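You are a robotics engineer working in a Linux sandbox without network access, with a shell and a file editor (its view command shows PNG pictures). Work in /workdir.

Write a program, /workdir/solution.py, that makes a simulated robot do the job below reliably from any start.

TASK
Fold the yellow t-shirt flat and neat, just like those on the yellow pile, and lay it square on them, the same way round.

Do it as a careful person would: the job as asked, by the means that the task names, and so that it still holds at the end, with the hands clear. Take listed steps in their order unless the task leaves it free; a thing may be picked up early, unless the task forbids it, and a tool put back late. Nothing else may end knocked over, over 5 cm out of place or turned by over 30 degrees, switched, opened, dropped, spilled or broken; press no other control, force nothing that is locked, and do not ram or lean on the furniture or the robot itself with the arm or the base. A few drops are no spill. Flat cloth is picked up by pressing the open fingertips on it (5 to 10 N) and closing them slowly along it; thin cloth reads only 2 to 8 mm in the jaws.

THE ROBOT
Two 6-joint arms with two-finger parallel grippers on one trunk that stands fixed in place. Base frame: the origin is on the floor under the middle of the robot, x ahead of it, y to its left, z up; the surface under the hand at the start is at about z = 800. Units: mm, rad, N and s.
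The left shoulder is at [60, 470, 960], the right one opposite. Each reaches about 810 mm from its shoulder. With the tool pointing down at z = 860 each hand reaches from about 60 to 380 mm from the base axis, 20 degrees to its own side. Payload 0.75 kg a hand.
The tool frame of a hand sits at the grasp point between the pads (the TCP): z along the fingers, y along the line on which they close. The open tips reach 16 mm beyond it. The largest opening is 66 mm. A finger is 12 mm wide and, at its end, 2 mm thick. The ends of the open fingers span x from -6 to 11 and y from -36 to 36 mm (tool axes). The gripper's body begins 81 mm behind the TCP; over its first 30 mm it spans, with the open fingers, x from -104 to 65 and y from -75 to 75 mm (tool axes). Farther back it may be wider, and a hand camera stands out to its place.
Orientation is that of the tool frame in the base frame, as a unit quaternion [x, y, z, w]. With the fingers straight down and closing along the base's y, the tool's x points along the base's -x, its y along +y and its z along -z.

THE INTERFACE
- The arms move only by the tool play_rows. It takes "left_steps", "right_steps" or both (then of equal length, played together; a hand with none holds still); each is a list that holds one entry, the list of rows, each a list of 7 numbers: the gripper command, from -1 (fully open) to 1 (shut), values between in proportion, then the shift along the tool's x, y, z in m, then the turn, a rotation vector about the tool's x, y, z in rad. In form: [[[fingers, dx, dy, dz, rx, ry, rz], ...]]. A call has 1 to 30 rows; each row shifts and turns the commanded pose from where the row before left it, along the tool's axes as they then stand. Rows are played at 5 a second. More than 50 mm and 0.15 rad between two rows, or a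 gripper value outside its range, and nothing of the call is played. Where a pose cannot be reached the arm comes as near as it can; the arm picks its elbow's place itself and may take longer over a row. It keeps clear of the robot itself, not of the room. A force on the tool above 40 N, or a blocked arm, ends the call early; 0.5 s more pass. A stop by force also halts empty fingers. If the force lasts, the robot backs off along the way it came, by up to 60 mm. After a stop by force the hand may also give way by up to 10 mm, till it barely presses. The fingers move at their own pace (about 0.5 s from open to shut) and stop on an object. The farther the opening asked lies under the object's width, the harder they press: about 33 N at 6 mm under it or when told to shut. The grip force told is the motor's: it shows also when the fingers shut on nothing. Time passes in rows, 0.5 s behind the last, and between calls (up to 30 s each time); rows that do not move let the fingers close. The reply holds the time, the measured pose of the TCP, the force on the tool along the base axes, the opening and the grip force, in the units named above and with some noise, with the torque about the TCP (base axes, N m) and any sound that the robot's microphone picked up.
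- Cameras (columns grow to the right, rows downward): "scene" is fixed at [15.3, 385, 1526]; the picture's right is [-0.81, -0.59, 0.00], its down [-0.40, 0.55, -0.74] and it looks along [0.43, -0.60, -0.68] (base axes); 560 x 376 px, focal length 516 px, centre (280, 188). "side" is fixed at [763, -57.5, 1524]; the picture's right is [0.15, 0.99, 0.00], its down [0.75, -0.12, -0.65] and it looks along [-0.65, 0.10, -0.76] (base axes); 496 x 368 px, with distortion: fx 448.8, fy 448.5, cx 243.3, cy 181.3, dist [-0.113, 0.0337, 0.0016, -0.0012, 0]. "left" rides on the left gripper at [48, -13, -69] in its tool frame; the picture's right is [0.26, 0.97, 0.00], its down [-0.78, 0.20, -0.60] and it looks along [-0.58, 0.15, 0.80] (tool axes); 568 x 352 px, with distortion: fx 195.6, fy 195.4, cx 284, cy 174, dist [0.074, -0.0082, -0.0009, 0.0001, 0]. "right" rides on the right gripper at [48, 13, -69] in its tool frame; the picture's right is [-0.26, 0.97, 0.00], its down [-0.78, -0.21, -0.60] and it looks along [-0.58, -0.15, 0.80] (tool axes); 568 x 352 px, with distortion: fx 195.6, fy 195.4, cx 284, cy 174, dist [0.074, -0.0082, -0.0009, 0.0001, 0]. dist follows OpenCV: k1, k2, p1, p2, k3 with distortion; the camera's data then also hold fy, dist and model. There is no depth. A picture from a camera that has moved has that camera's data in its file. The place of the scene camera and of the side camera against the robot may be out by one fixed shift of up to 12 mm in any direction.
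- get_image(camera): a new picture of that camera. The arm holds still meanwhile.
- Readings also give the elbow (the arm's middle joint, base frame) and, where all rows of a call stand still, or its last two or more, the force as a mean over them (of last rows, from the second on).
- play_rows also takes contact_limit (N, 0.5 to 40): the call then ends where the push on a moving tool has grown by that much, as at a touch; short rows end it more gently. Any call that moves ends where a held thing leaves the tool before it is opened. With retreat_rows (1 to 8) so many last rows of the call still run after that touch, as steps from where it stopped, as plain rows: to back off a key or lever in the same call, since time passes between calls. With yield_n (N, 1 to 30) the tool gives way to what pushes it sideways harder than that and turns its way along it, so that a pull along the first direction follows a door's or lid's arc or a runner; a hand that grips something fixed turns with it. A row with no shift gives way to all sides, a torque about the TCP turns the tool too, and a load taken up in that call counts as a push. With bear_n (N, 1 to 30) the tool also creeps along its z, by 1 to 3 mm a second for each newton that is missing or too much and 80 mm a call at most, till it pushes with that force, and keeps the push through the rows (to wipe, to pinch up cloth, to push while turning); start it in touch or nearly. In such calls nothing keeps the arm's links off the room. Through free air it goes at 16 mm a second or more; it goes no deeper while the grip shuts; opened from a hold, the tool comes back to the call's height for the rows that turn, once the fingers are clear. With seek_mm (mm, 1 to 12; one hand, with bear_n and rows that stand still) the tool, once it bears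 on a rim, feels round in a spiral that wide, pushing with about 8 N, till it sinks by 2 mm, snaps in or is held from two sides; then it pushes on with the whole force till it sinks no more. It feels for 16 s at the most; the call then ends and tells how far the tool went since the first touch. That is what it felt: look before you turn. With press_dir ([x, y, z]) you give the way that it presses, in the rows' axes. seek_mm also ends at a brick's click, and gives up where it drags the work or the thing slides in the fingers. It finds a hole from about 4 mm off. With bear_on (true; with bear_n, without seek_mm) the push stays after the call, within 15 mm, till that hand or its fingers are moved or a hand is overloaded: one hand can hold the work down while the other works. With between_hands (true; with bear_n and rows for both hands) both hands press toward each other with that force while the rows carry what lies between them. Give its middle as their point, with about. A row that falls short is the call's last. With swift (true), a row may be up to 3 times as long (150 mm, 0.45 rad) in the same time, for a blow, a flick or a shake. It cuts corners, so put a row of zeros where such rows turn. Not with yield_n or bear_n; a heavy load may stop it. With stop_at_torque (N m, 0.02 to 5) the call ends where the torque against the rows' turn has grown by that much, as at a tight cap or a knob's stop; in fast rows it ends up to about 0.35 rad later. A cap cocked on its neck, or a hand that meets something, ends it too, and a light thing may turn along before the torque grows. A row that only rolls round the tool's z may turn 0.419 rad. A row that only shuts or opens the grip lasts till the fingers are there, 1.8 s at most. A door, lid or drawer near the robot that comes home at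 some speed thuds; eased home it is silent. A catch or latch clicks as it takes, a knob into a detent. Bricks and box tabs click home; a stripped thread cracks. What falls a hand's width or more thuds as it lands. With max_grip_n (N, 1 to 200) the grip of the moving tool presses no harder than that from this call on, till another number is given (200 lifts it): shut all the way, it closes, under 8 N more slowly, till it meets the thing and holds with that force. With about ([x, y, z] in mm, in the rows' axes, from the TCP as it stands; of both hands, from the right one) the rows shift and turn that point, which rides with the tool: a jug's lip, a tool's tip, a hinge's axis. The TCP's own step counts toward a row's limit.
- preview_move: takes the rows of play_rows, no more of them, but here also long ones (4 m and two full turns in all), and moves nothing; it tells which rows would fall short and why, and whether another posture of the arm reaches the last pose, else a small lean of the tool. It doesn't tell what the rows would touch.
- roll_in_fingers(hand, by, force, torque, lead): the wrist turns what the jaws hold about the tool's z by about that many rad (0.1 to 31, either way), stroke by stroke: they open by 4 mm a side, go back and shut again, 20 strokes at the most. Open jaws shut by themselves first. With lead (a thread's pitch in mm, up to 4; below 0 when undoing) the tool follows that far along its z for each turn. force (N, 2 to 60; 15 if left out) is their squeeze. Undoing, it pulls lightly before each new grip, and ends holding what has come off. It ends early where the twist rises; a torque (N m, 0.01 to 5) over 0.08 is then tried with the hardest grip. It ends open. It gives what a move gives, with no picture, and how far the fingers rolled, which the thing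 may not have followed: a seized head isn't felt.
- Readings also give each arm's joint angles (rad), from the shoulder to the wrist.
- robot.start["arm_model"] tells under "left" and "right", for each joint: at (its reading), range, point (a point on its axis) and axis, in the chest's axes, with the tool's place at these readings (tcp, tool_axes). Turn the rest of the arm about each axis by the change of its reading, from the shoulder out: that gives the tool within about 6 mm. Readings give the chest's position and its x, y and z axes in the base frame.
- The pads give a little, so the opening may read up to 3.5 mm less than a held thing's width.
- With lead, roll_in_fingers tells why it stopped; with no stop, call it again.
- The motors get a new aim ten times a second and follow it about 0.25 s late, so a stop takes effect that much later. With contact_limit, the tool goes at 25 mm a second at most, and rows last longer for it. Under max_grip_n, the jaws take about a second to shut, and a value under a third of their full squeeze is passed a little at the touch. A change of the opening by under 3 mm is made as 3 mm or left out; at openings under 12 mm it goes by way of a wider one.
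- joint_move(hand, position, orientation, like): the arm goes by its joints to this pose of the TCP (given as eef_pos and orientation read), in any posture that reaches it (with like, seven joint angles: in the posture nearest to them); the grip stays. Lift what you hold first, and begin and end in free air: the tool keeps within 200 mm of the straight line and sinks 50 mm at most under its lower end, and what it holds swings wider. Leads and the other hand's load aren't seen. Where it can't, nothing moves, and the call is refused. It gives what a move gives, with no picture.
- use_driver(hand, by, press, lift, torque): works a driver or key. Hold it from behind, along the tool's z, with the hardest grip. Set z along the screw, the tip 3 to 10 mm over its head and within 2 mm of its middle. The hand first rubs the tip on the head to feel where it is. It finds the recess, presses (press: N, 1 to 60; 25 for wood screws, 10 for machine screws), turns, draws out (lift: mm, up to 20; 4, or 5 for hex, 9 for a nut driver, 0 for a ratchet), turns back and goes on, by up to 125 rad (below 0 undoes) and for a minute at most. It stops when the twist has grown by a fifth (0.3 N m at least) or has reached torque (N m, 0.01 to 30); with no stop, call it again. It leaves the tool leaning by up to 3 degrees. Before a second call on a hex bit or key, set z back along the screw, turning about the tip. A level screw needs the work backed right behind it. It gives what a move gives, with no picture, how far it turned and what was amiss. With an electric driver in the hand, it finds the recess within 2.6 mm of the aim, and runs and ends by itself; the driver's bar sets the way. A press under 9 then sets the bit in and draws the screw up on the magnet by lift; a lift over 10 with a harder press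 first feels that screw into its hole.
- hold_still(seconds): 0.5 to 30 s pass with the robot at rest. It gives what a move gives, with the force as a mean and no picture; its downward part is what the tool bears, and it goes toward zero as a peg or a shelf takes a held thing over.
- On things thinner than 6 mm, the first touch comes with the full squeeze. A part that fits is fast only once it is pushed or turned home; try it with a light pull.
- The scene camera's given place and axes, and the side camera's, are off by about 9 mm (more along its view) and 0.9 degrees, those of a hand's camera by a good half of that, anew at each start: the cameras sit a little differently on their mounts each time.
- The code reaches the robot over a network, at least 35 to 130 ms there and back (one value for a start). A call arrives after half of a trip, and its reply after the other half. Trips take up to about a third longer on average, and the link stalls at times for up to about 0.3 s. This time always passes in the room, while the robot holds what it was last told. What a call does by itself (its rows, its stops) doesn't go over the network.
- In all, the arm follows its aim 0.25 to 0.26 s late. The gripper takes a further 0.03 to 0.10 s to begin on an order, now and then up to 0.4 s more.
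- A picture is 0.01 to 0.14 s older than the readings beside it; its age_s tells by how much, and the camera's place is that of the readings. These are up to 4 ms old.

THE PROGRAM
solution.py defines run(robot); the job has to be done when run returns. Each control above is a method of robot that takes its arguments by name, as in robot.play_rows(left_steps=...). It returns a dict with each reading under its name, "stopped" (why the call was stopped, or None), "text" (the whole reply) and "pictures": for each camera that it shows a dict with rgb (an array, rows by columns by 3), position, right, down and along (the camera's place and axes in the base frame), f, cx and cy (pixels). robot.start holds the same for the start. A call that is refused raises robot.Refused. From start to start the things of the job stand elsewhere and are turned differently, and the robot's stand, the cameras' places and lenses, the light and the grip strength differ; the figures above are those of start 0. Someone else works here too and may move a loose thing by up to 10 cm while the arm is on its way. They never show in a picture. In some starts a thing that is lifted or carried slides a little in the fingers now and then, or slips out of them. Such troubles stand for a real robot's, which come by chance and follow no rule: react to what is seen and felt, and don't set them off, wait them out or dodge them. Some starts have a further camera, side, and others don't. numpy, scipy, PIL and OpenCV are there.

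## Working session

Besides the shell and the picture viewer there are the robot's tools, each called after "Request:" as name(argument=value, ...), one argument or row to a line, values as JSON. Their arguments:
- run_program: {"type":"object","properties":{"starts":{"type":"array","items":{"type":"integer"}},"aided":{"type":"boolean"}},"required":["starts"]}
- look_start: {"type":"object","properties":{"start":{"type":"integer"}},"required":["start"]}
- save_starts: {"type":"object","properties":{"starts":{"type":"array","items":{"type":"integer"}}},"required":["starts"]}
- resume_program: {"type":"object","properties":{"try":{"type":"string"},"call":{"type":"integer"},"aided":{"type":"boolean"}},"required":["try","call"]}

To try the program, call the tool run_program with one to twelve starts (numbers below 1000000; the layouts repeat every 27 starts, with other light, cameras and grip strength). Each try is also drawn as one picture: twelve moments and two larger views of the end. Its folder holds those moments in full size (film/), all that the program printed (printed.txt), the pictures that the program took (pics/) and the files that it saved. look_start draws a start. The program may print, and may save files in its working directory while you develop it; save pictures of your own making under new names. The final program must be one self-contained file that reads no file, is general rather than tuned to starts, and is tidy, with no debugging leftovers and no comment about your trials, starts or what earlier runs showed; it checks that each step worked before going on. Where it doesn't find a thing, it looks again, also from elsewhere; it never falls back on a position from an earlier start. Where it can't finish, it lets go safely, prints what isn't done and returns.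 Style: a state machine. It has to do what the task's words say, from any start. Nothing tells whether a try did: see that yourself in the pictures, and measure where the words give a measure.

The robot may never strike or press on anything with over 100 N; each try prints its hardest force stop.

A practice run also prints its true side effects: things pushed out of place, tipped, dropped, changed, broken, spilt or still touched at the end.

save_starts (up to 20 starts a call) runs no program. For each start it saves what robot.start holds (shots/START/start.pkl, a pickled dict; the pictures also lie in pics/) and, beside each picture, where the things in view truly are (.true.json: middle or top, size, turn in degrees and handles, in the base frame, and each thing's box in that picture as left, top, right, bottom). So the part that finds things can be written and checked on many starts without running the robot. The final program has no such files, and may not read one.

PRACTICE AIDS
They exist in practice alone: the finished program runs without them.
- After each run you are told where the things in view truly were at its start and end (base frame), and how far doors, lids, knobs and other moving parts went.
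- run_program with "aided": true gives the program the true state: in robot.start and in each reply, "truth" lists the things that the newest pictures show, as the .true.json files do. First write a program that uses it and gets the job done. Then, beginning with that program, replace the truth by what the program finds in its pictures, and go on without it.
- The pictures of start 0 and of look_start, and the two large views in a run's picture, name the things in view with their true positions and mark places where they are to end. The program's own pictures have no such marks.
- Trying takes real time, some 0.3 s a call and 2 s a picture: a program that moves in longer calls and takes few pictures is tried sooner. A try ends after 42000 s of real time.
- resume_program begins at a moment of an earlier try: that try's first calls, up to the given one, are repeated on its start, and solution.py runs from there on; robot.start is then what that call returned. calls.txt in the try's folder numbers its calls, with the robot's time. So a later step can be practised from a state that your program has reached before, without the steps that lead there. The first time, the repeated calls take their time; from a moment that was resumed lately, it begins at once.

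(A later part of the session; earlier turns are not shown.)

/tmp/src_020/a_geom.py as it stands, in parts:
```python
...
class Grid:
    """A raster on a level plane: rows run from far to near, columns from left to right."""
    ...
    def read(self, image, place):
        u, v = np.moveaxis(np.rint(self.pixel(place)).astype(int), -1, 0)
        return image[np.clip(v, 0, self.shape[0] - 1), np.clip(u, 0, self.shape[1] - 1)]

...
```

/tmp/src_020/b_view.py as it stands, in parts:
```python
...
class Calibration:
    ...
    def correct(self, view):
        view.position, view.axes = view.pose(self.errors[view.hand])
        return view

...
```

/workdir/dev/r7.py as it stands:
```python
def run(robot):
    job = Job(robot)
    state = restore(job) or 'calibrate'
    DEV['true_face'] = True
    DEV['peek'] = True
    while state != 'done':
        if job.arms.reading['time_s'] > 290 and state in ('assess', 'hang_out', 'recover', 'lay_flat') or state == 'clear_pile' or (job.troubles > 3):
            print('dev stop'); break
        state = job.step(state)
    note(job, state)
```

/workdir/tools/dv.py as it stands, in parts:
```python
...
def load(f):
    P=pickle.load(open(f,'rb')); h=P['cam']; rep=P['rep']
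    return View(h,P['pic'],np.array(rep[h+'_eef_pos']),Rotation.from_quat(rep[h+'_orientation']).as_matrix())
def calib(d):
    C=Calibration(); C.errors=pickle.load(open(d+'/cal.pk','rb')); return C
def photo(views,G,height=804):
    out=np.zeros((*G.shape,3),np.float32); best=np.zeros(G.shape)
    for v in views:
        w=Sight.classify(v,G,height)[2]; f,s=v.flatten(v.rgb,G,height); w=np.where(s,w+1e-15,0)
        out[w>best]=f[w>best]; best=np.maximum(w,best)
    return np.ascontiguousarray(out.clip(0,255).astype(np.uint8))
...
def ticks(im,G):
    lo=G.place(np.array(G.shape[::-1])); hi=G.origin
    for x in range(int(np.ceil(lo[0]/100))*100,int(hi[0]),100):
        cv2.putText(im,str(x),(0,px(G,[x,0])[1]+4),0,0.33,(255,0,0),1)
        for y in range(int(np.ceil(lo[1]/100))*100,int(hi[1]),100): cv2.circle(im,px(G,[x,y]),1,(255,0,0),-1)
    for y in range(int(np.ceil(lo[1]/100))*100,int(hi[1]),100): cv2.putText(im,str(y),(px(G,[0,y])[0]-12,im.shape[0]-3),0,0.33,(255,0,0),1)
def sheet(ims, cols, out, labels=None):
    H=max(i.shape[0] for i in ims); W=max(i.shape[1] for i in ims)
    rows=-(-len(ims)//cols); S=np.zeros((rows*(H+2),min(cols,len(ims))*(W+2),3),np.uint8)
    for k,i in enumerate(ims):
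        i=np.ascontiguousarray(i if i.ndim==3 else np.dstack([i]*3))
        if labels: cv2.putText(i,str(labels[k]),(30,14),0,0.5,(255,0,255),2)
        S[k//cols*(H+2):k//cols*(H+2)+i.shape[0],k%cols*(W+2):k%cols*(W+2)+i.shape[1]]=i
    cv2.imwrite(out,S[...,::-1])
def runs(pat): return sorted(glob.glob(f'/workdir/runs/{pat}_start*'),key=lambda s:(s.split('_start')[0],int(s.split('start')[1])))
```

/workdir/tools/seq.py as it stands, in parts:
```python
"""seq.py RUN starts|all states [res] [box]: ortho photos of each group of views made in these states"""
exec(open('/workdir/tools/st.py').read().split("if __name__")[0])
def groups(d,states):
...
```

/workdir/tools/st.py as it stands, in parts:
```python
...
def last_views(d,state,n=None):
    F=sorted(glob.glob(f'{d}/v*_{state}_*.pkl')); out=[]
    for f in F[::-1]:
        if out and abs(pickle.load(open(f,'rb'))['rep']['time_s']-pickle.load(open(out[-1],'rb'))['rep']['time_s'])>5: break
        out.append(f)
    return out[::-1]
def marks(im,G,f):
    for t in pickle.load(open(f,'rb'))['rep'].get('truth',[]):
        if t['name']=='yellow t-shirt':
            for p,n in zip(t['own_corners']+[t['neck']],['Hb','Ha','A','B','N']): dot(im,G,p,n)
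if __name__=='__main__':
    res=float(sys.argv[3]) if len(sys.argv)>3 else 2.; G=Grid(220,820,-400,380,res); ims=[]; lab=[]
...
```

Request:
run_program(
  starts=[27,28,40,45,39,32,48,51],
  aided=true,
)

```text
start 27: the program ran to its end; ended at 218 s after 154 calls; force stops 0; side effects: shirt board was pushed out of place; picture: runs/021_start27/film.png
truly, at the start (base frame, mm): yellow t-shirt middle [436.0, -144.0, 832.0], its own corners (two of the hem, then the upper outer ends) [[414.0, -87.0, 801.0], [462.0, -137.0, 801.0], [427.0, -250.0, 804.0], [400.0, -172.0, 801.0]], the middle of its top edge [403.0, -159.0, 859.0], 18% lying open; unstapled canvas middle [420.0, 500.0, 810.0], turned 90.0 degrees
truly, at the end (base frame, mm): yellow t-shirt middle [369.0, -119.0, 842.0], its own corners (two of the hem, then the upper outer ends) [[498.0, -156.0, 859.0], [487.0, -249.0, 857.0], [323.0, -24.0, 822.0], [400.0, -77.0, 810.0]], the middle of its top edge [417.0, -50.0, 802.0], 34% lying open; folded yellow t-shirt middle [396.0, -197.0, 840.0], turned -89.0 degrees; unstapled canvas middle [420.0, 500.0, 810.0], turned 90.0 degrees; folded yellow t-shirt middle [393.0, -205.0, 819.0], turned -92.0 degrees; shirt board middle [395.0, -204.0, 804.0], turned -90.0 degrees
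truly, parts that move: staple gun lever turns from 0 (shut) to 22 (open) degrees: -0 at the start, -0 to -0 on the way, -0 at the end; hair dryer switch turns from -12 (shut) to 12 (open) degrees: -12 at the start, -12 to -12 on the way, -12 at the end
12 calibrate | 36 hang_out | 46 take_tail | 55 spread | 59 assess | 78 lay_flat | 83 assess | 100 lay_flat | 104 assess | 122 lay_flat | 126 assess | 138 fold_near | 142 check_strip | 158 fold_half | 162 check_pack | 188 fetch_pile | 209 stack | 217 inspect | dev stop

start 28: the program ran to its end; ended at 220 s after 155 calls; force stops 0; side effects: shirt board was pushed out of place; picture: runs/021_start28/film.png
truly, at the start (base frame, mm): yellow t-shirt middle [471.0, 54.0, 832.0], its own corners (two of the hem, then the upper outer ends) [[442.0, 107.0, 801.0], [496.0, 65.0, 801.0], [479.0, -52.0, 804.0], [440.0, 21.0, 801.0]], the middle of its top edge [441.0, 34.0, 859.0], 18% lying open
truly, at the end (base frame, mm): yellow t-shirt middle [386.0, -194.0, 864.0], its own corners (two of the hem, then the upper outer ends) [[495.0, -126.0, 858.0], [516.0, -271.0, 854.0], [412.0, -153.0, 862.0], [381.0, -223.0, 858.0]], the middle of its top edge [494.0, -226.0, 857.0], 30% lying open; folded yellow t-shirt middle [399.0, -199.0, 840.0], turned -90.0 degrees; folded yellow t-shirt middle [397.0, -208.0, 819.0], turned -92.0 degrees; unstapled canvas middle [420.0, 600.0, 810.0], turned 90.0 degrees; shirt board middle [398.0, -206.0, 804.0], turned -91.0 degrees; staple gun lever middle [625.0, 628.0, 937.0], turned to -0.0 degrees (shut 0.0, open 22.0)
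truly, parts that move: staple gun lever turns from 0 (shut) to 22 (open) degrees: -0 at the start, -0 to -0 on the way, -0 at the end; hair dryer switch turns from -12 (shut) to 12 (open) degrees: -12 at the start, -12 to -12 on the way, -12 at the end
12 calibrate | 36 hang_out | 47 take_tail | 57 spread | 61 assess | 80 lay_flat | 85 assess | 103 lay_flat | 107 assess | 125 lay_flat | 130 assess | 141 fold_near | 146 check_strip | 162 fold_half | 166 check_pack | 190 fetch_pile | 212 stack | 220 inspect | dev stop

start 40: the program ran to its end; ended at 195 s after 140 calls; force stops 0; side effects: shirt board was pushed out of place; picture: runs/021_start40/film.png
truly, at the start (base frame, mm): yellow t-shirt middle [481.0, -196.0, 832.0], its own corners (two of the hem, then the upper outer ends) [[481.0, -135.0, 801.0], [508.0, -199.0, 801.0], [435.0, -292.0, 804.0], [438.0, -210.0, 801.0]], the middle of its top edge [445.0, -199.0, 859.0], 18% lying open; folded yellow t-shirt middle [468.0, -679.0, 840.0], turned -90.0 degrees; folded yellow t-shirt middle [466.0, -688.0, 819.0], turned -92.0 degrees; shirt board middle [467.0, -686.0, 804.0], turned -91.0 degrees
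truly, at the end (base frame, mm): yellow t-shirt middle [381.0, -151.0, 863.0], its own corners (two of the hem, then the upper outer ends) [[528.0, -145.0, 863.0], [441.0, -277.0, 885.0], [426.0, -162.0, 879.0], [382.0, -189.0, 863.0]], the middle of its top edge [413.0, -74.0, 874.0], 30% lying open; folded yellow t-shirt middle [410.0, -204.0, 840.0], turned -90.0 degrees; unstapled canvas middle [420.0, 400.0, 810.0], turned 90.0 degrees; folded yellow t-shirt middle [408.0, -212.0, 819.0], turned -92.0 degrees; shirt board middle [409.0, -210.0, 804.0], turned -91.0 degrees; staple gun lever middle [625.0, 427.0, 937.0], turned to -0.0 degrees (shut 0.0, open 22.0); staple gun middle [640.0, 430.0, 852.0], turned -170.0 degrees
truly, parts that move: staple gun lever turns from 0 (shut) to 22 (open) degrees: -0 at the start, -0 to -0 on the way, -0 at the end; hair dryer switch turns from -12 (shut) to 12 (open) degrees: -12 at the start, -12 to -12 on the way, -12 at the end
12 calibrate | 35 hang_out | 45 take_tail | 56 spread | 60 assess | 78 lay_flat | 82 assess | 99 lay_flat | 103 assess | 115 fold_near | 119 check_strip | 134 fold_half | 138 check_pack | 165 fetch_pile | 187 stack | 195 inspect | dev stop

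start 45: the program ran to its end; ended at 293 s after 206 calls; force stops 0; side effects: none; picture: runs/021_start45/film.png
truly, at the start (base frame, mm): yellow t-shirt middle [557.0, -201.0, 832.0], its own corners (two of the hem, then the upper outer ends) [[515.0, -157.0, 801.0], [579.0, -185.0, 801.0], [590.0, -303.0, 804.0], [535.0, -241.0, 801.0]], the middle of its top edge [532.0, -228.0, 859.0], 18% lying open; unstapled canvas middle [470.0, 450.0, 810.0], turned 90.0 degrees
truly, at the end (base frame, mm): yellow t-shirt middle [456.0, -18.0, 841.0], its own corners (two of the hem, then the upper outer ends) [[479.0, 27.0, 801.0], [438.0, -46.0, 801.0], [442.0, -85.0, 812.0], [455.0, 77.0, 801.0]], the middle of its top edge [402.0, -12.0, 809.0], 15% lying open; unstapled canvas middle [470.0, 450.0, 810.0], turned 90.0 degrees; staple gun lever middle [675.0, 477.0, 937.0], turned to -0.0 degrees (shut 0.0, open 22.0)
truly, parts that move: staple gun lever turns from 0 (shut) to 22 (open) degrees: -0 at the start, -0 to -0 on the way, -0 at the end; hair dryer switch turns from -12 (shut) to 12 (open) degrees: -12 at the start, -12 to -12 on the way, -12 at the end
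12 calibrate | 35 hang_out | 45 take_tail | 54 spread | 56 assess | 74 lay_flat | 79 assess | 96 lay_flat | 100 assess | 117 lay_flat | 122 assess | 138 lay_flat | 143 assess | 160 hang_out | 171 take_tail | 178 spread | 180 assess | 196 hang_out | 208 take_tail | 219 spread | 221 assess | 237 hang_out | 248 take_tail | 256 spread | 260 assess | 278 hang_out | take_tail: the cloth is out of reach
284 take_tail | 293 recover | dev stop

start 39: the program ran to its end; ended at 186 s after 125 calls; force stops 0; side effects: fern tee is still touched; picture: runs/021_start39/film.png
truly, at the start (base frame, mm): yellow t-shirt middle [510.0, -57.0, 832.0], its own corners (two of the hem, then the upper outer ends) [[483.0, -2.0, 801.0], [535.0, -47.0, 801.0], [512.0, -163.0, 804.0], [478.0, -88.0, 801.0]], the middle of its top edge [479.0, -75.0, 859.0], 18% lying open
truly, at the end (base frame, mm): yellow t-shirt middle [456.0, -334.0, 949.0], its own corners (two of the hem, then the upper outer ends) [[391.0, -317.0, 801.0], [523.0, -279.0, 806.0], [491.0, -292.0, 888.0], [499.0, -359.0, 914.0]], the middle of its top edge [487.0, -328.0, 1005.0], 11% lying open; folded yellow t-shirt middle [495.0, -486.0, 840.0], turned -89.0 degrees; folded yellow t-shirt middle [493.0, -494.0, 819.0], turned -92.0 degrees; shirt board middle [494.0, -493.0, 804.0], turned -91.0 degrees
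truly, parts that move: staple gun lever turns from 0 (shut) to 22 (open) degrees: -0 at the start, -0 to -0 on the way, -0 at the end; hair dryer switch turns from -12 (shut) to 12 (open) degrees: -12 at the start, -12 to -12 on the way, -12 at the end
12 calibrate | 33 hang_out | 44 take_tail | 54 spread | 56 assess | 74 hang_out | take_tail: the cloth is out of reach
80 take_tail | 89 recover | 93 assess | 111 hang_out | take_tail: the cloth is out of reach
117 take_tail | 126 recover | 130 assess | 147 hang_out | take_tail: the cloth is out of reach
152 take_tail | 162 recover | 164 assess | 180 hang_out | take_tail: the cloth is out of reach
186 take_tail | dev stop

start 32: the program ran to its end; ended at 211 s after 145 calls; force stops 0; side effects: none; picture: runs/021_start32/film.png
truly, at the start (base frame, mm): yellow t-shirt middle [454.0, -85.0, 832.0], its own corners (two of the hem, then the upper outer ends) [[442.0, -25.0, 801.0], [481.0, -82.0, 801.0], [429.0, -188.0, 804.0], [414.0, -107.0, 801.0]], the middle of its top edge [419.0, -94.0, 859.0], 18% lying open
truly, at the end (base frame, mm): yellow t-shirt middle [513.0, -545.0, 864.0], its own corners (two of the hem, then the upper outer ends) [[619.0, -480.0, 861.0], [646.0, -575.0, 862.0], [518.0, -501.0, 863.0], [512.0, -575.0, 863.0]], the middle of its top edge [626.0, -558.0, 856.0], 28% lying open; folded yellow t-shirt middle [524.0, -553.0, 840.0], turned -79.0 degrees; unstapled canvas middle [420.0, 500.0, 810.0], turned 90.0 degrees; folded yellow t-shirt middle [527.0, -555.0, 819.0], turned -81.0 degrees; shirt board middle [525.0, -560.0, 804.0], turned -80.0 degrees
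truly, parts that move: staple gun lever turns from 0 (shut) to 22 (open) degrees: -0 at the start, -0 to -0 on the way, -0 at the end; hair dryer switch turns from -12 (shut) to 12 (open) degrees: -12 at the start, -12 to -12 on the way, -12 at the end
12 calibrate | 34 hang_out | 44 take_tail | 55 spread | 57 assess | 75 lay_flat | 80 assess | 97 lay_flat | 102 assess | 114 fold_near | 119 check_strip | 134 fold_half | 138 check_pack | 164 fetch_pile | 185 stack | 193 inspect | The shirt lies folded on the pile.
211 put_back |

start 48: the program ran to its end; ended at 297 s after 210 calls; force stops 0; side effects: none; picture: runs/021_start48/film.png
truly, at the start (base frame, mm): yellow t-shirt middle [437.0, -98.0, 832.0], its own corners (two of the hem, then the upper outer ends) [[419.0, -40.0, 801.0], [464.0, -93.0, 801.0], [422.0, -204.0, 804.0], [400.0, -125.0, 801.0]], the middle of its top edge [403.0, -112.0, 859.0], 18% lying open
truly, at the end (base frame, mm): yellow t-shirt middle [444.0, -37.0, 836.0], its own corners (two of the hem, then the upper outer ends) [[451.0, -69.0, 801.0], [410.0, -30.0, 869.0], [346.0, -58.0, 801.0], [499.0, -76.0, 801.0]], the middle of its top edge [393.0, 15.0, 802.0], 17% lying open; folded yellow t-shirt middle [506.0, -523.0, 840.0], turned -95.0 degrees; folded yellow t-shirt middle [503.0, -536.0, 819.0], turned -98.0 degrees; shirt board middle [504.0, -530.0, 804.0], turned -96.0 degrees
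truly, parts that move: staple gun lever turns from 0 (shut) to 22 (open) degrees: -0 at the start, -0 to -0 on the way, -0 at the end; hair dryer switch turns from -12 (shut) to 12 (open) degrees: -12 at the start, -12 to -12 on the way, -12 at the end
12 calibrate | 34 hang_out | 45 take_tail | 55 spread | 57 assess | 74 lay_flat | 77 assess | 94 lay_flat | 98 assess | 110 fold_near | 114 check_strip | 128 fold_half | 132 check_pack | 135 assess | hang_out: the right hand holds no cloth
154 hang_out | 157 recover | 159 assess | 175 hang_out | 185 take_tail | 193 spread | 195 assess | 213 hang_out | 224 take_tail | 236 spread | 238 assess | 256 hang_out | 267 take_tail | 278 spread | 280 assess | lay_flat: the right hand holds no cloth
289 lay_flat | 297 recover | dev stop

start 51: the program ran to its end; ended at 293 s after 208 calls; force stops 0; side effects: none; picture: runs/021_start51/film.png
truly, at the start (base frame, mm): yellow t-shirt middle [481.0, -132.0, 832.0], its own corners (two of the hem, then the upper outer ends) [[462.0, -74.0, 801.0], [507.0, -126.0, 801.0], [467.0, -237.0, 804.0], [444.0, -158.0, 801.0]], the middle of its top edge [447.0, -145.0, 859.0], 18% lying open; unstapled canvas middle [420.0, 500.0, 810.0], turned 90.0 degrees
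truly, at the end (base frame, mm): yellow t-shirt middle [542.0, -36.0, 807.0], its own corners (two of the hem, then the upper outer ends) [[316.0, -193.0, 802.0], [365.0, 157.0, 808.0], [621.0, 213.0, 808.0], [561.0, -275.0, 801.0]], the middle of its top edge [526.0, -22.0, 806.0], 67% lying open; staple gun lever middle [625.0, 527.0, 937.0], turned to -0.0 degrees (shut 0.0, open 22.0); hair dryer switch middle [868.0, 262.0, 851.0], turned to -12.0 degrees (shut -12.0, open 12.0); staple gun middle [640.0, 530.0, 852.0], turned -170.0 degrees; hair dryer middle [883.0, 218.0, 836.0], turned -90.0 degrees; hair dryer cord middle [905.0, 417.0, 807.0]; dish of linseed oil middle [890.0, -380.0, 811.0], turned 90.0 degrees; unstapled canvas middle [420.0, 500.0, 810.0], turned 90.0 degrees; folded yellow t-shirt middle [504.0, -591.0, 840.0], turned -81.0 degrees; folded yellow t-shirt middle [507.0, -593.0, 819.0], turned -84.0 degrees; shirt board middle [504.0, -598.0, 804.0], turned -83.0 degrees; grinding slab middle [940.0, -200.0, 805.0], turned 92.0 degrees; watercolour middle [870.0, 30.0, 800.0], turned 92.0 degrees; paint dish middle [900.0, -500.0, 811.0], turned 90.0 degrees; glass muller middle [990.0, -380.0, 851.0], turned 90.0 degrees
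truly, parts that move: staple gun lever turns from 0 (shut) to 22 (open) degrees: -0 at the start, -0 to -0 on the way, -0 at the end; hair dryer switch turns from -12 (shut) to 12 (open) degrees: -12 at the start, -12 to -12 on the way, -12 at the end
13 calibrate | 36 hang_out | 47 take_tail | 56 spread | 61 assess | 80 lay_flat | 85 assess | 102 lay_flat | 106 assess | 124 lay_flat | 129 assess | 140 fold_near | 145 check_strip | 161 fold_half | 165 check_pack | 171 assess | 188 hang_out | take_tail: the cloth is out of reach
194 take_tail | 204 recover | 208 assess | 227 hang_out | 238 take_tail | 249 spread | 254 assess | 272 hang_out | 284 take_tail | 293 spread | dev stop
```

```bash
cd /workdir && export OMP_NUM_THREADS=1
for s in 27 28 32 40 45 39 48 51; do echo "=== $s"; grep -E "smooth|square|inspect |print |collar|TROUBLE" runs/021_start$s/log.txt | cut -c1-150; done; python3 tools/seq.py 021 27,28,32,40 assess,check_strip,check_pack 2.4 "(230,740,-380,320)"
```

```text
=== 27
   print (array([ 608.5, -105. ]), 0.011693260632455349) [ 542.5 -127. ] own False truth False
   smooth [  6.5  -2.3  36.   92.5   5.3 265.  245.7  32.2 428.1]
   print [] [ 542.5 -127. ] own False truth True
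   print [] [ 542.5 -127. ] own False truth False
   smooth [  2.8   1.2   3.5  98.5   1.2 269.3 287.2   3.5 488.5]
   square [438.5 -83.6] [  0.3 488.3 212.6  95.5]
   collar -15.895576533712642 expected -21.895576533712642
   square [429. 110.] [  0.  252.  222.   93.2]
== inspect call 148 t 208.9
   inspect 81 [-57.1  12. ] 0.009 Box(centre=array([ 397.3, -195.8]), along=array([1., 0.]), length=np.float64(231.86241825747118), width=np.float64(2
=== 28
   print [] [ 548.5 -127. ] own False truth False
   smooth [  2.9  -0.4  10.7  74.5   1.8 245.  262.5  19.1 489.2]
   print [] [ 548.5 -127. ] own False truth True
   print [] [ 548.5 -127. ] own False truth False
   smooth [  3.3   2.1   5.  107.5   1.2 262.3 285.2   8.6 488. ]
   square [438. -84.] [  0.  488.  220.   94.3]
   collar -23.127486741774646 expected -21.127486741774646
   square [426.7 106.5] [  0.7 255.8 232.6  89.8]
== inspect call 149 t 211.6
   inspect 36 [-47.9   1.8] 0.048 Box(centre=array([ 405.9, -201.8]), along=array([1., 0.]), length=np.float64(230.7650252836287), width=np.float64(21
=== 32
   print [] [ 538.5 -127. ] own False truth True
   print [] [ 538.5 -127. ] own False truth False
   smooth [  2.9   3.1   7.9  95.5   1.3 262.9 280.1   6.1 485.8]
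   square [436.8 -80.4] [  1.3 485.1 216.5  92.6]
   collar -21.36397820619038 expected -23.36397820619038
   square [425. 104.] [  0.  252.  230.   89.9]
== inspect call 131 t 184.8
   inspect 22 [-18.  -9.] 0.073 Box(centre=array([ 406., -198.]), along=array([ 1., -0.]), length=np.float64(228.0), width=np.float64(206.0)) Box(cent
=== 40
   print (array([698.5,  33. ]), 0.0) [ 538.5 -127. ] own False truth True
   print (array([698.5,  33. ]), 0.0) [ 538.5 -127. ] own False truth False
   smooth [  2.9   1.2   3.9  95.5   1.3 264.1 277.4   4.6 489.3]
   square [439.9 -82.2] [  0.6 482.7 215.6  95.4]
   collar -10.362340239428136 expected -24.362340239428136
   square [436. 109.] [  0.  246.  228.   93.1]
== inspect call 134 t 186.6
   inspect 48 [-81.2   4.7] 0.05 Box(centre=array([ 405. , -202.7]), along=array([ 1., -0.]), length=np.float64(229.10217607774155), width=np.float64(
=== 45
   print (array([548.5, -75. ]), 0.007652031257748604) [ 594.5 -127. ] own False truth False
   smooth [  6.3   2.5  81.4 137.5   4.6 241.  243.9  17.7 399.1]
   print (array([754.5,  33. ]), 0.0) [ 594.5 -127. ] own False truth True
   print (array([558.5, -67. ]), 0.0078217051923275) [ 594.5 -127. ] own False truth False
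   smooth [  3.3   3.3   5.1 107.5   1.1 236.2 280.9  34.5 477.3]
   print [] [ 594.5 -127. ] own False truth True
TROUBLE in take_tail
=== 39
TROUBLE in take_tail
TROUBLE in take_tail
TROUBLE in take_tail
TROUBLE in take_tail
=== 48
   print (array([530.5, -59. ]), 0.006898185238242149) [ 546.5 -127. ] own False truth True
   print (array([530.5, -59. ]), 0.007201886735856533) [ 546.5 -127. ] own False truth False
   smooth [  2.6   2.6   5.4 110.5   1.2 258.1 285.2  23.  487.9]
   square [425.1 -68.1] [  0.5 481.1 234.3  88.9]
   collar 2.4048335733720023 expected -11.595166426627998
   square [428.8 128.5] [ -8.1 252.3 248.1  84.5]
TROUBLE in hang_out
TROUBLE in lay_flat
=== 51
   print (array([ 576.5, -151. ]), 0.004687658045440912) [ 536.5 -127. ] own False truth False
   smooth [  4.7  -2.5  83.9 149.5   5.1 261.1 250.9  23.8 420. ]
   print [] [ 536.5 -127. ] own False truth True
   print [] [ 536.5 -127. ] own False truth False
   smooth [  2.9   2.1   4.2 104.5   1.  264.7 285.8   3.1 491.9]
   square [437.4 -79.5] [  1.4 486.9 219.   95.9]
   collar -16.85632040532846 expected -20.85632040532846
   square [436. 110.] [  0.  248.  244.   89.6]
TROUBLE in take_tail
```

View /workdir/view/a.png

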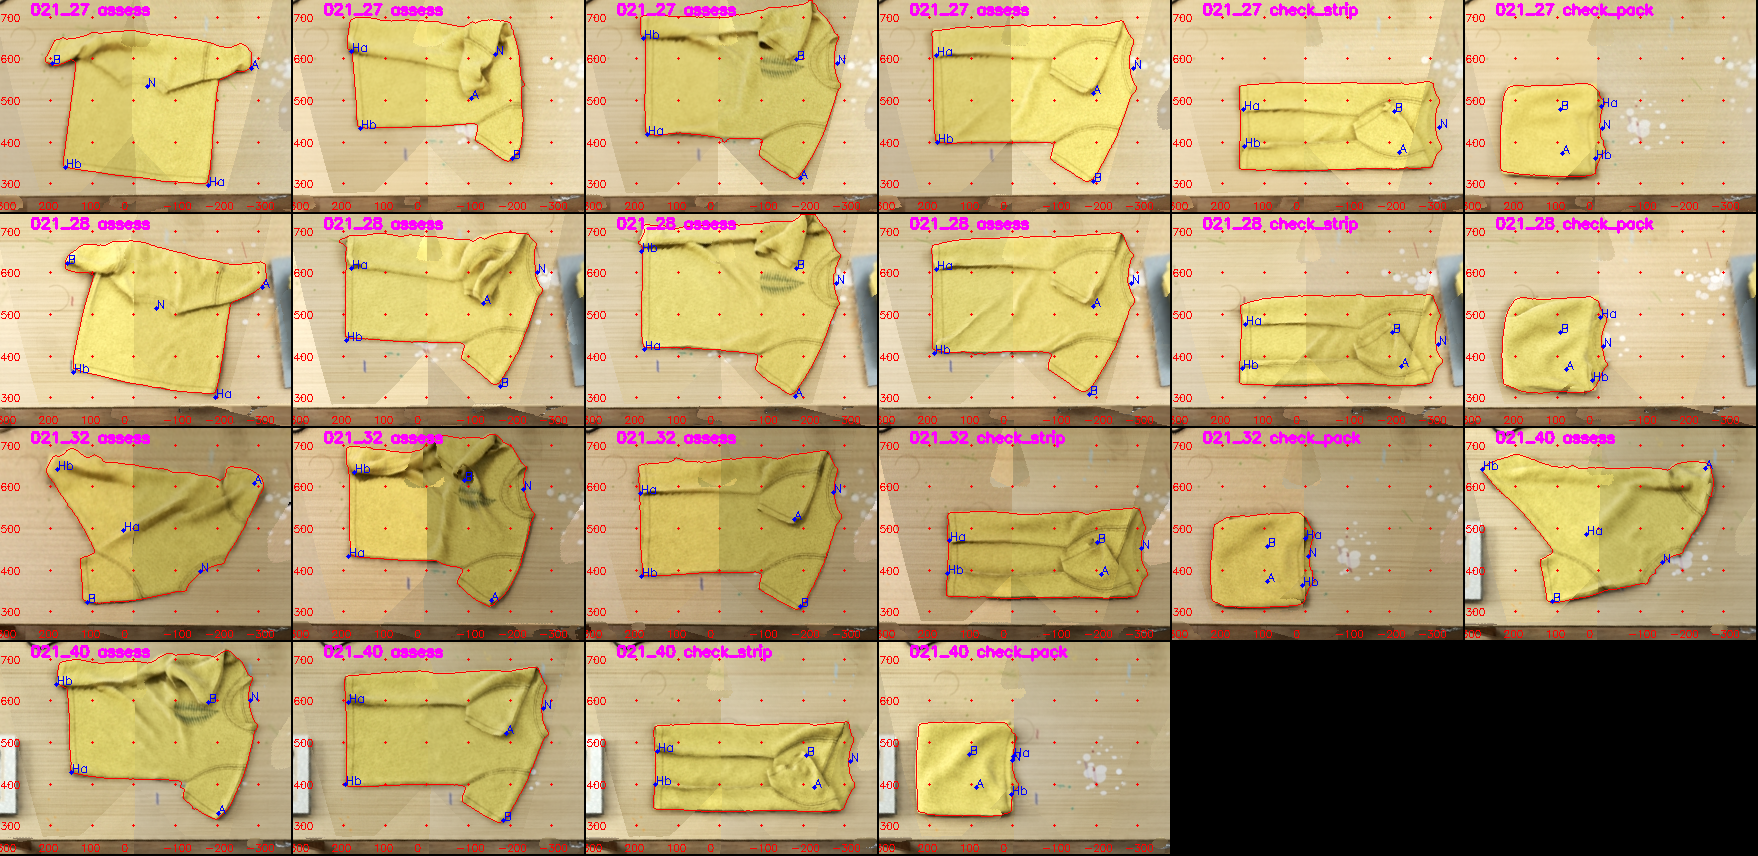

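```bash
cd /workdir && export OMP_NUM_THREADS=1
for s in 27 32 45 48; do grep -o "t=[0-9.]* dt=[0-9.]* wall=[0-9]*" runs/021_start$s/log.txt | awk 'NR%14==0' | tr '\n' ';'; echo; done; python3 tools/seq.py 021 45,39,48,51 assess,check_strip,check_pack 3.0 "(230,740,-380,320)"
```

```text
t=41.4 dt=2.2 wall=346;t=80.4 dt=2.5 wall=1060;t=119.8 dt=3.1 wall=1615;t=153.7 dt=2.9 wall=2102;t=194.5 dt=3.7 wall=2452;
t=39.4 dt=2.2 wall=329;t=75.2 dt=1.8 wall=987;t=112.5 dt=3.0 wall=1453;t=147.5 dt=3.1 wall=1877;t=193.2 dt=3.1 wall=2599;
t=40.3 dt=2.1 wall=367;t=78.9 dt=2.3 wall=1112;t=117.2 dt=1.7 wall=1698;t=153.6 dt=1.9 wall=2076;t=192.8 dt=2.8 wall=2873;t=229.0 dt=3.1 wall=3413;t=268.9 dt=3.1 wall=3913;
t=39.5 dt=2.2 wall=358;t=74.5 dt=1.7 wall=1059;t=109.6 dt=1.6 wall=1563;t=142.6 dt=3.0 wall=1939;t=180.1 dt=2.1 wall=2379;t=218.6 dt=2.1 wall=3081;t=255.9 dt=4.2 wall=3558;t=292.2 dt=2.9 wall=4069;
```

View /workdir/view/a.png

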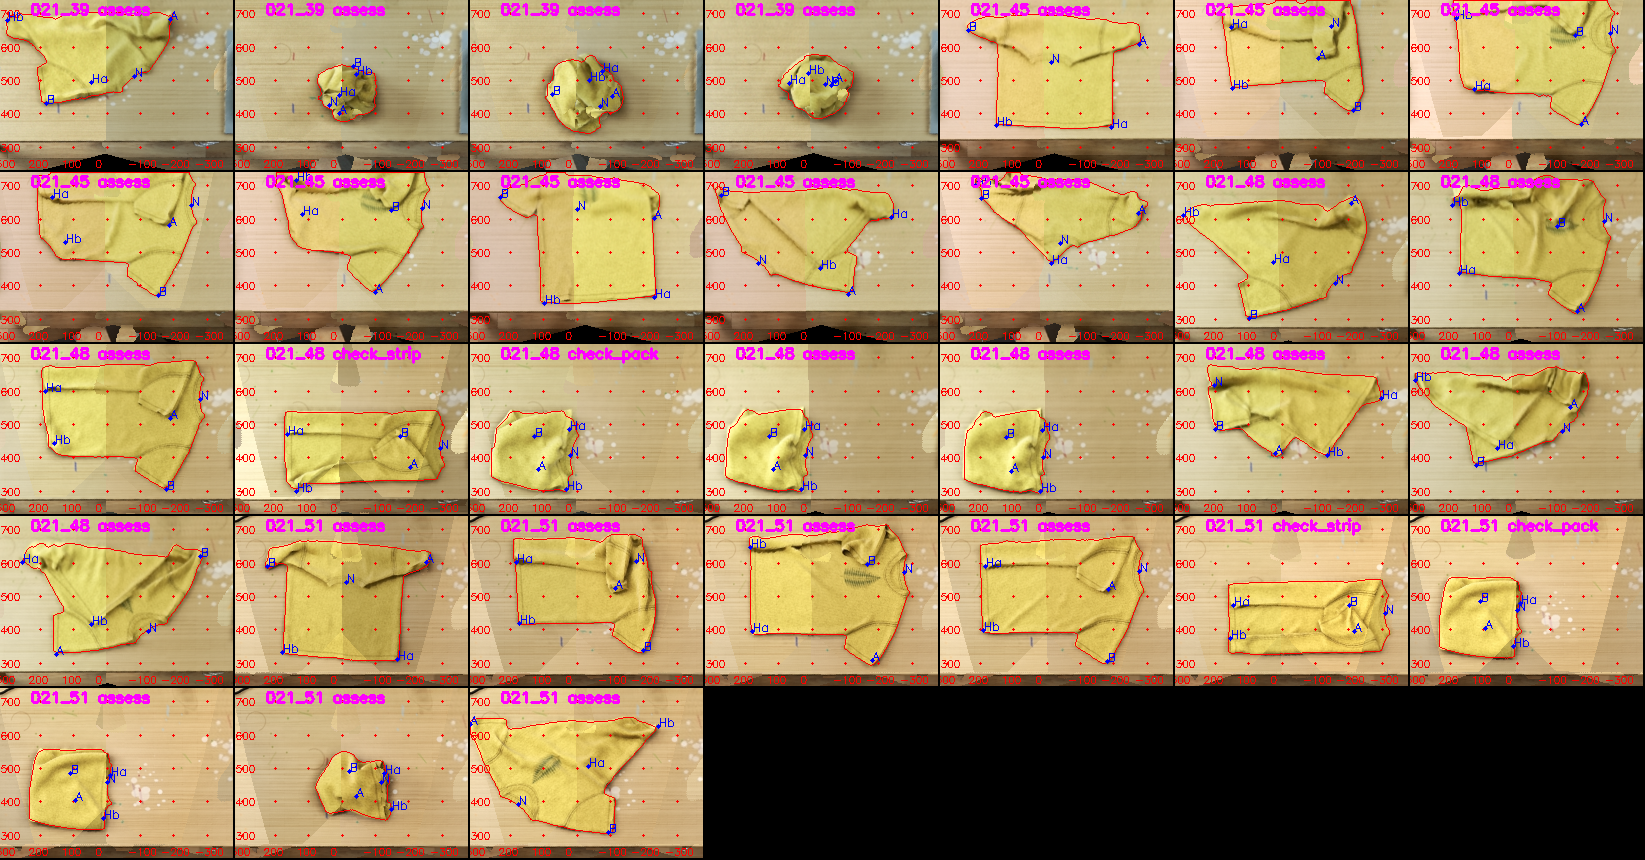

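```bash
cd /workdir && export OMP_NUM_THREADS=1 && ls -l --time-style=full-iso runs/021_start*/solution.py runs/021_start*/film.png | awk '{print $7,$9}' | cut -c1-8,19- | tr '\n' ' '; echo; for s in 27 40 28 32; do echo "=== $s"; sed -n '/== stack/,/== inspect/p' runs/021_start$s/log.txt | cut -c1-190 | grep -v "^  #"; grep -A1 "== inspect" runs/021_start$s/log.txt | tail -1; done; grep -A1 "== check_pack" runs/021_start51/log.txt
```

```text
00:00:00 runs/021_start27/film.png 14:05:30 runs/021_start27/solution.py 00:00:00 runs/021_start28/film.png 14:05:31 runs/021_start28/solution.py 00:00:00 runs/021_start32/film.png 14:05:59 runs/021_start32/solution.py 00:00:00 runs/021_start39/film.png 14:06:00 runs/021_start39/solution.py 00:00:00 runs/021_start40/film.png 14:05:31 runs/021_start40/solution.py 00:00:00 runs/021_start45/film.png 14:05:31 runs/021_start45/solution.py 00:00:00 runs/021_start48/film.png 14:05:31 runs/021_start48/solution.py 00:00:00 runs/021_start51/film.png 14:05:30 runs/021_start51/solution.py 
=== 27
== stack call 141 t 187.5
   truth [[360, 8, 807], [486, -6, 813], [373, 87, 805], [478, 91, 815]] neck [433.0, -8.0, 802.0] top 844.0 corners [[326, 227, 817], [317, 2, 815], [526, -2, 821], [528, 215, 808]]
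   board truth [395.0, -204.0, 804.0] 0.0 top [396.0, -197.0, 840.0] -89.0 seen (array([ 400., -199.]), 0)
      l [322, 37, 849, -90, 10, 0] err=[-0.   1.4  5.3] F=[0.  0.6 0. ] open=45.8
      r [527, 4, 852, 0, 18, 10] err=[-0.4  1.2  2.7] F=[-4.3 -5.8 -0.9] open=46.2   
      l [350, 40, 792, -90, 20, 0] err=[ 0.6 -5.2 14.8] F=[-1.6  0.3  9.7] open=3.7
      r [524, 31, 795, 0, 18, 20] err=[ 6.2  2.2 11.7] F=[ 4.5  2.  10.3] open=4.2   
      l [270, -113, 1085, -86, 1, -62] err=[1.4 2.5 4.3] F=[-2.7  4.7 -0.6] open=3.4
      r [273, -292, 1085, -86, -3, 0] err=[3.8 1.4 1. ] F=[2.7 2.6 0.8] open=3.4   
      l [477, -109, 876, -5, 1, -62] err=[ 0.3 -1.3  5.8] F=[-3.5  2.9  1.2] open=3.4
      r [481, -287, 887, -86, -33, -1] err=[2.1 2.1 4.3] F=[-8.7 -2.  -0.6] open=3.4   
      l [497, -21, 954, -5, 1, -62] err=[ 1.  -1.   6.5] F=[ 4.5 -3.4 -0.8] open=24.3
      r [515, -286, 985, -86, 0, 0] err=[2.8 0.8 3.7] F=[5.6 3.2 2. ] open=30.2   
== inspect call 148 t 208.9
   truth [[498, -156, 859], [487, -249, 857], [323, -24, 822], [400, -77, 810]] neck [417.0, -50.0, 802.0] top 885.0 corners [[338, -279, 857], [487, -304, 858], [496, -22, 808], [290, 2, 822]]
=== 40
== stack call 126 t 164.8
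   truth [[376, 4, 804], [466, -1, 805], [393, 87, 805], [470, 105, 813]] neck [457.0, 1.0, 802.0] top 835.0 corners [[333, 223, 821], [338, 1, 811], [534, -4, 823], [544, 228, 816]]
   board truth [409.0, -210.0, 804.0] -1.0 top [410.0, -204.0, 840.0] -90.0 seen (array([ 404., -209.]), -2)
      l [328, 37, 849, -90, 10, 0] err=[-0.4 -0.5  5.4] F=[-0.2 -0.8  1.4] open=46.3
      r [537, 2, 853, 0, 24, 10] err=[ 5.1 -0.8  3.8] F=[0.5 0.9 0. ] open=46.3   
      l [356, 40, 792, -90, 20, 0] err=[ 0.4 -4.8 13.1] F=[-1.1 -0.3  6.6] open=6.0
      r [534, 29, 796, 0, 24, 20] err=[ 5.8  1.1 10.2] F=[ 1.9 -0.1  6. ] open=2.9   
      l [285, -112, 1082, -89, -2, -62] err=[1.2 2.8 4.8] F=[-2.9  3.6 -1.7] open=4.6
      r [279, -294, 1082, -89, -3, 0] err=[-0.3  1.7 -0.4] F=[1.9 1.3 0.6] open=2.6   
      l [285, -112, 1082, -89, -2, -62] err=[1.1 2.6 5.2] F=[-2.1  2.6 -1.2] open=4.6
      r [279, -294, 1082, -89, -3, 0] err=[-0.2  0.8 -0.5] F=[2.  1.9 0.4] open=2.6   
      l [490, -120, 876, -8, -1, -64] err=[-0.8 -0.8  6.2] F=[-5.4  4.5  0.2] open=4.6
      r [483, -302, 886, -89, -33, 1] err=[2.8 0.8 3.3] F=[-6.5 -2.2  0.1] open=2.4   
      l [515, -33, 954, -8, -1, -64] err=[2.  0.3 5.1] F=[ 4.5 -2.9 -0.6] open=24.5
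      r [517, -303, 984, -89, 0, 0] err=[ 2.1 -0.   3. ] F=[4.7 2.  1.3] open=30.5   
== inspect call 134 t 186.6
   truth [[528, -145, 863], [441, -277, 885], [426, -162, 879], [382, -189, 863]] neck [413.0, -74.0, 874.0] top 905.0 corners [[262, -215, 858], [511, -297, 855], [534, -96, 845], [319, -48, 844]]
=== 28
== stack call 141 t 190.4
   truth [[342, 15, 820], [493, -3, 812], [369, 78, 805], [457, 93, 815]] neck [423.0, -12.0, 802.0] top 849.0 corners [[323, 224, 816], [304, 10, 828], [531, 3, 821], [527, 197, 805]]
   board truth [398.0, -206.0, 804.0] -1.0 top [399.0, -200.0, 840.0] -90.0 seen (array([ 408., -203.]), -2)
      l [316, 33, 849, -89, 10, 0] err=[ 1.7 -1.4  4.2] F=[ 0.4 -0.3  0.9] open=46.2
      r [531, 2, 853, 1, 24, 10] err=[0.6 2.7 7.9] F=[1.5 0.7 1.6] open=46.2   
      l [344, 36, 792, -89, 20, 0] err=[ 1.3 -9.2 15.1] F=[-3.3  1.1 13.6] open=4.6
      r [528, 29, 796, 1, 24, 20] err=[ 5.4  2.4 12.4] F=[3.2 1.4 8.6] open=3.8   
      l [276, -115, 1086, -86, 1, -62] err=[ 0.4  0.3 -0.7] F=[-2.6  3.  -1.2] open=4.1
      r [280, -303, 1086, -86, -3, 0] err=[ 0.9 -0.3  1.3] F=[2.4 2.1 0.7] open=3.5   
      l [276, -115, 1086, -86, 1, -62] err=[ 0.5  0.2 -0.4] F=[-4.4  3.9 -1.2] open=4.1
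      r [280, -303, 1086, -86, -3, 0] err=[ 0.7 -0.4  1.2] F=[2.5 0.7 0.8] open=3.5   
      l [486, -111, 876, -5, 1, -62] err=[-0.1 -2.5  1.6] F=[-5.1  3.7  0.8] open=4.1
      r [489, -299, 887, -86, -33, -1] err=[1.2 2.3 1.8] F=[-6.6 -2.2  0.1] open=3.5   
      l [506, -23, 954, -5, 1, -62] err=[ 1.1 -2.1 -0.4] F=[ 5.  -2.8 -0.7] open=24.0
      r [523, -298, 985, -86, 0, 0] err=[-1.7 -0.5  1.7] F=[4.3 2.6 1.6] open=30.5   
== inspect call 149 t 211.6
   truth [[495, -126, 858], [516, -271, 854], [412, -153, 862], [381, -223, 858]] neck [494.0, -226.0, 857.0] top 896.0 corners [[285, -302, 865], [514, -307, 855], [508, -85, 854], [296, -87, 867]]
=== 32
== stack call 123 t 163.7
   truth [[364, 7, 806], [475, 1, 815], [373, 93, 807], [456, 93, 817]] neck [433.0, -7.0, 802.0] top 843.0 corners [[318, 221, 816], [324, 1, 818], [531, 4, 821], [505, 223, 813]]
   board truth [410.0, -200.0, 804.0] 0.0 top [411.0, -193.0, 840.0] -89.0 seen (array([ 408., -203.]), -2)
      l [318, 31, 849, -90, 10, 0] err=[-1.  -3.1  7.3] F=[ 0.7 -0.7  1.8] open=45.8
      r [527, 0, 852, 0, 18, 10] err=[-1.3  1.2  0.2] F=[-5.5 -5.9 -0.7] open=46.0   
      l [346, 34, 792, -90, 20, 0] err=[ 0.2 -7.5 15.1] F=[-1.5 -1.1 14.5] open=6.2
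      r [524, 27, 795, 0, 18, 20] err=[ 5.8  3.7 12.1] F=[3.9 2.5 8.9] open=6.4   
      l [280, -113, 1084, -88, 0, -62] err=[-0.8  3.3  2.9] F=[-2.5  3.7 -1.6] open=3.9
      r [280, -295, 1084, -88, -3, 0] err=[ 2.2  0.5 -0.1] F=[2.6 2.9 1.3] open=4.6   
      l [280, -113, 1084, -88, 0, -62] err=[-0.7  3.2  3.2] F=[-1.7  3.3 -1.7] open=3.9
      r [280, -295, 1084, -88, -3, 0] err=[ 1.8 -0.2 -0.4] F=[2.7 2.5 0.6] open=4.6   
      l [487, -113, 876, -7, 0, -62] err=[-1.4 -0.6  4.2] F=[-5.3  4.1  0.9] open=3.9
      r [487, -295, 887, -88, -33, 0] err=[-0.   2.6 -1.3] F=[-7.3 -2.6 -0.5] open=4.6   
      l [509, -26, 954, -7, 0, -62] err=[ 0.1 -1.   2.9] F=[ 4.7 -3.8 -1.1] open=23.9
      r [521, -295, 985, -88, 0, 0] err=[ 0.9 -0.2 -0.7] F=[5.3 2.4 1.5] open=29.7   
== inspect call 131 t 184.8
   truth [[517, -138, 861], [527, -236, 862], [414, -140, 863], [395, -212, 863]] neck [510.0, -216.0, 856.0] top 891.0 corners [[316, -279, 871], [524, -290, 855], [521, -86, 851], [311, -68, 848]]
== check_pack call 121 t 161.0
   truth [[349, 12, 804], [479, -9, 812], [404, 95, 808], [484, 109, 815]] neck [457.0, 0.0, 802.0] top 848.0 corners [[319, 6, 807], [547, -8, 812], [557, 206, 807], [346, 229, 815]]
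```

```bash
cd /workdir && export OMP_NUM_THREADS=1 && cat > tools/pk.py <<'E'
"""pk.py RUN starts: pack and final stack close up"""
exec(open('/workdir/tools/st.py').read().split("if __name__")[0])
ims=[];lab=[]
for st,box,h in (('check_pack',(290,590,-60,270),815),('inspect',(250,560,-360,-30),865)):
  for d in runs(sys.argv[1]):
    if sys.argv[2]!='all' and d.split('start')[1].split('_')[0] not in sys.argv[2].split(','): continue
    F=last_views(d,st)
    if not F: continue
    C=calib(d); V=[C.correct(load(f)) for f in F]; G=Grid(*box,0.8)
    im=photo(V,G,h); ticks(im,G); marks(im,G,F[-1]); ims.append(im); lab.append(d.split('/')[-1].replace('start',''))
sheet(ims,4,'/workdir/view/a.png',lab)
E
python3 tools/pk.py 021 27,28,32,40
```

```text
(no output)
```

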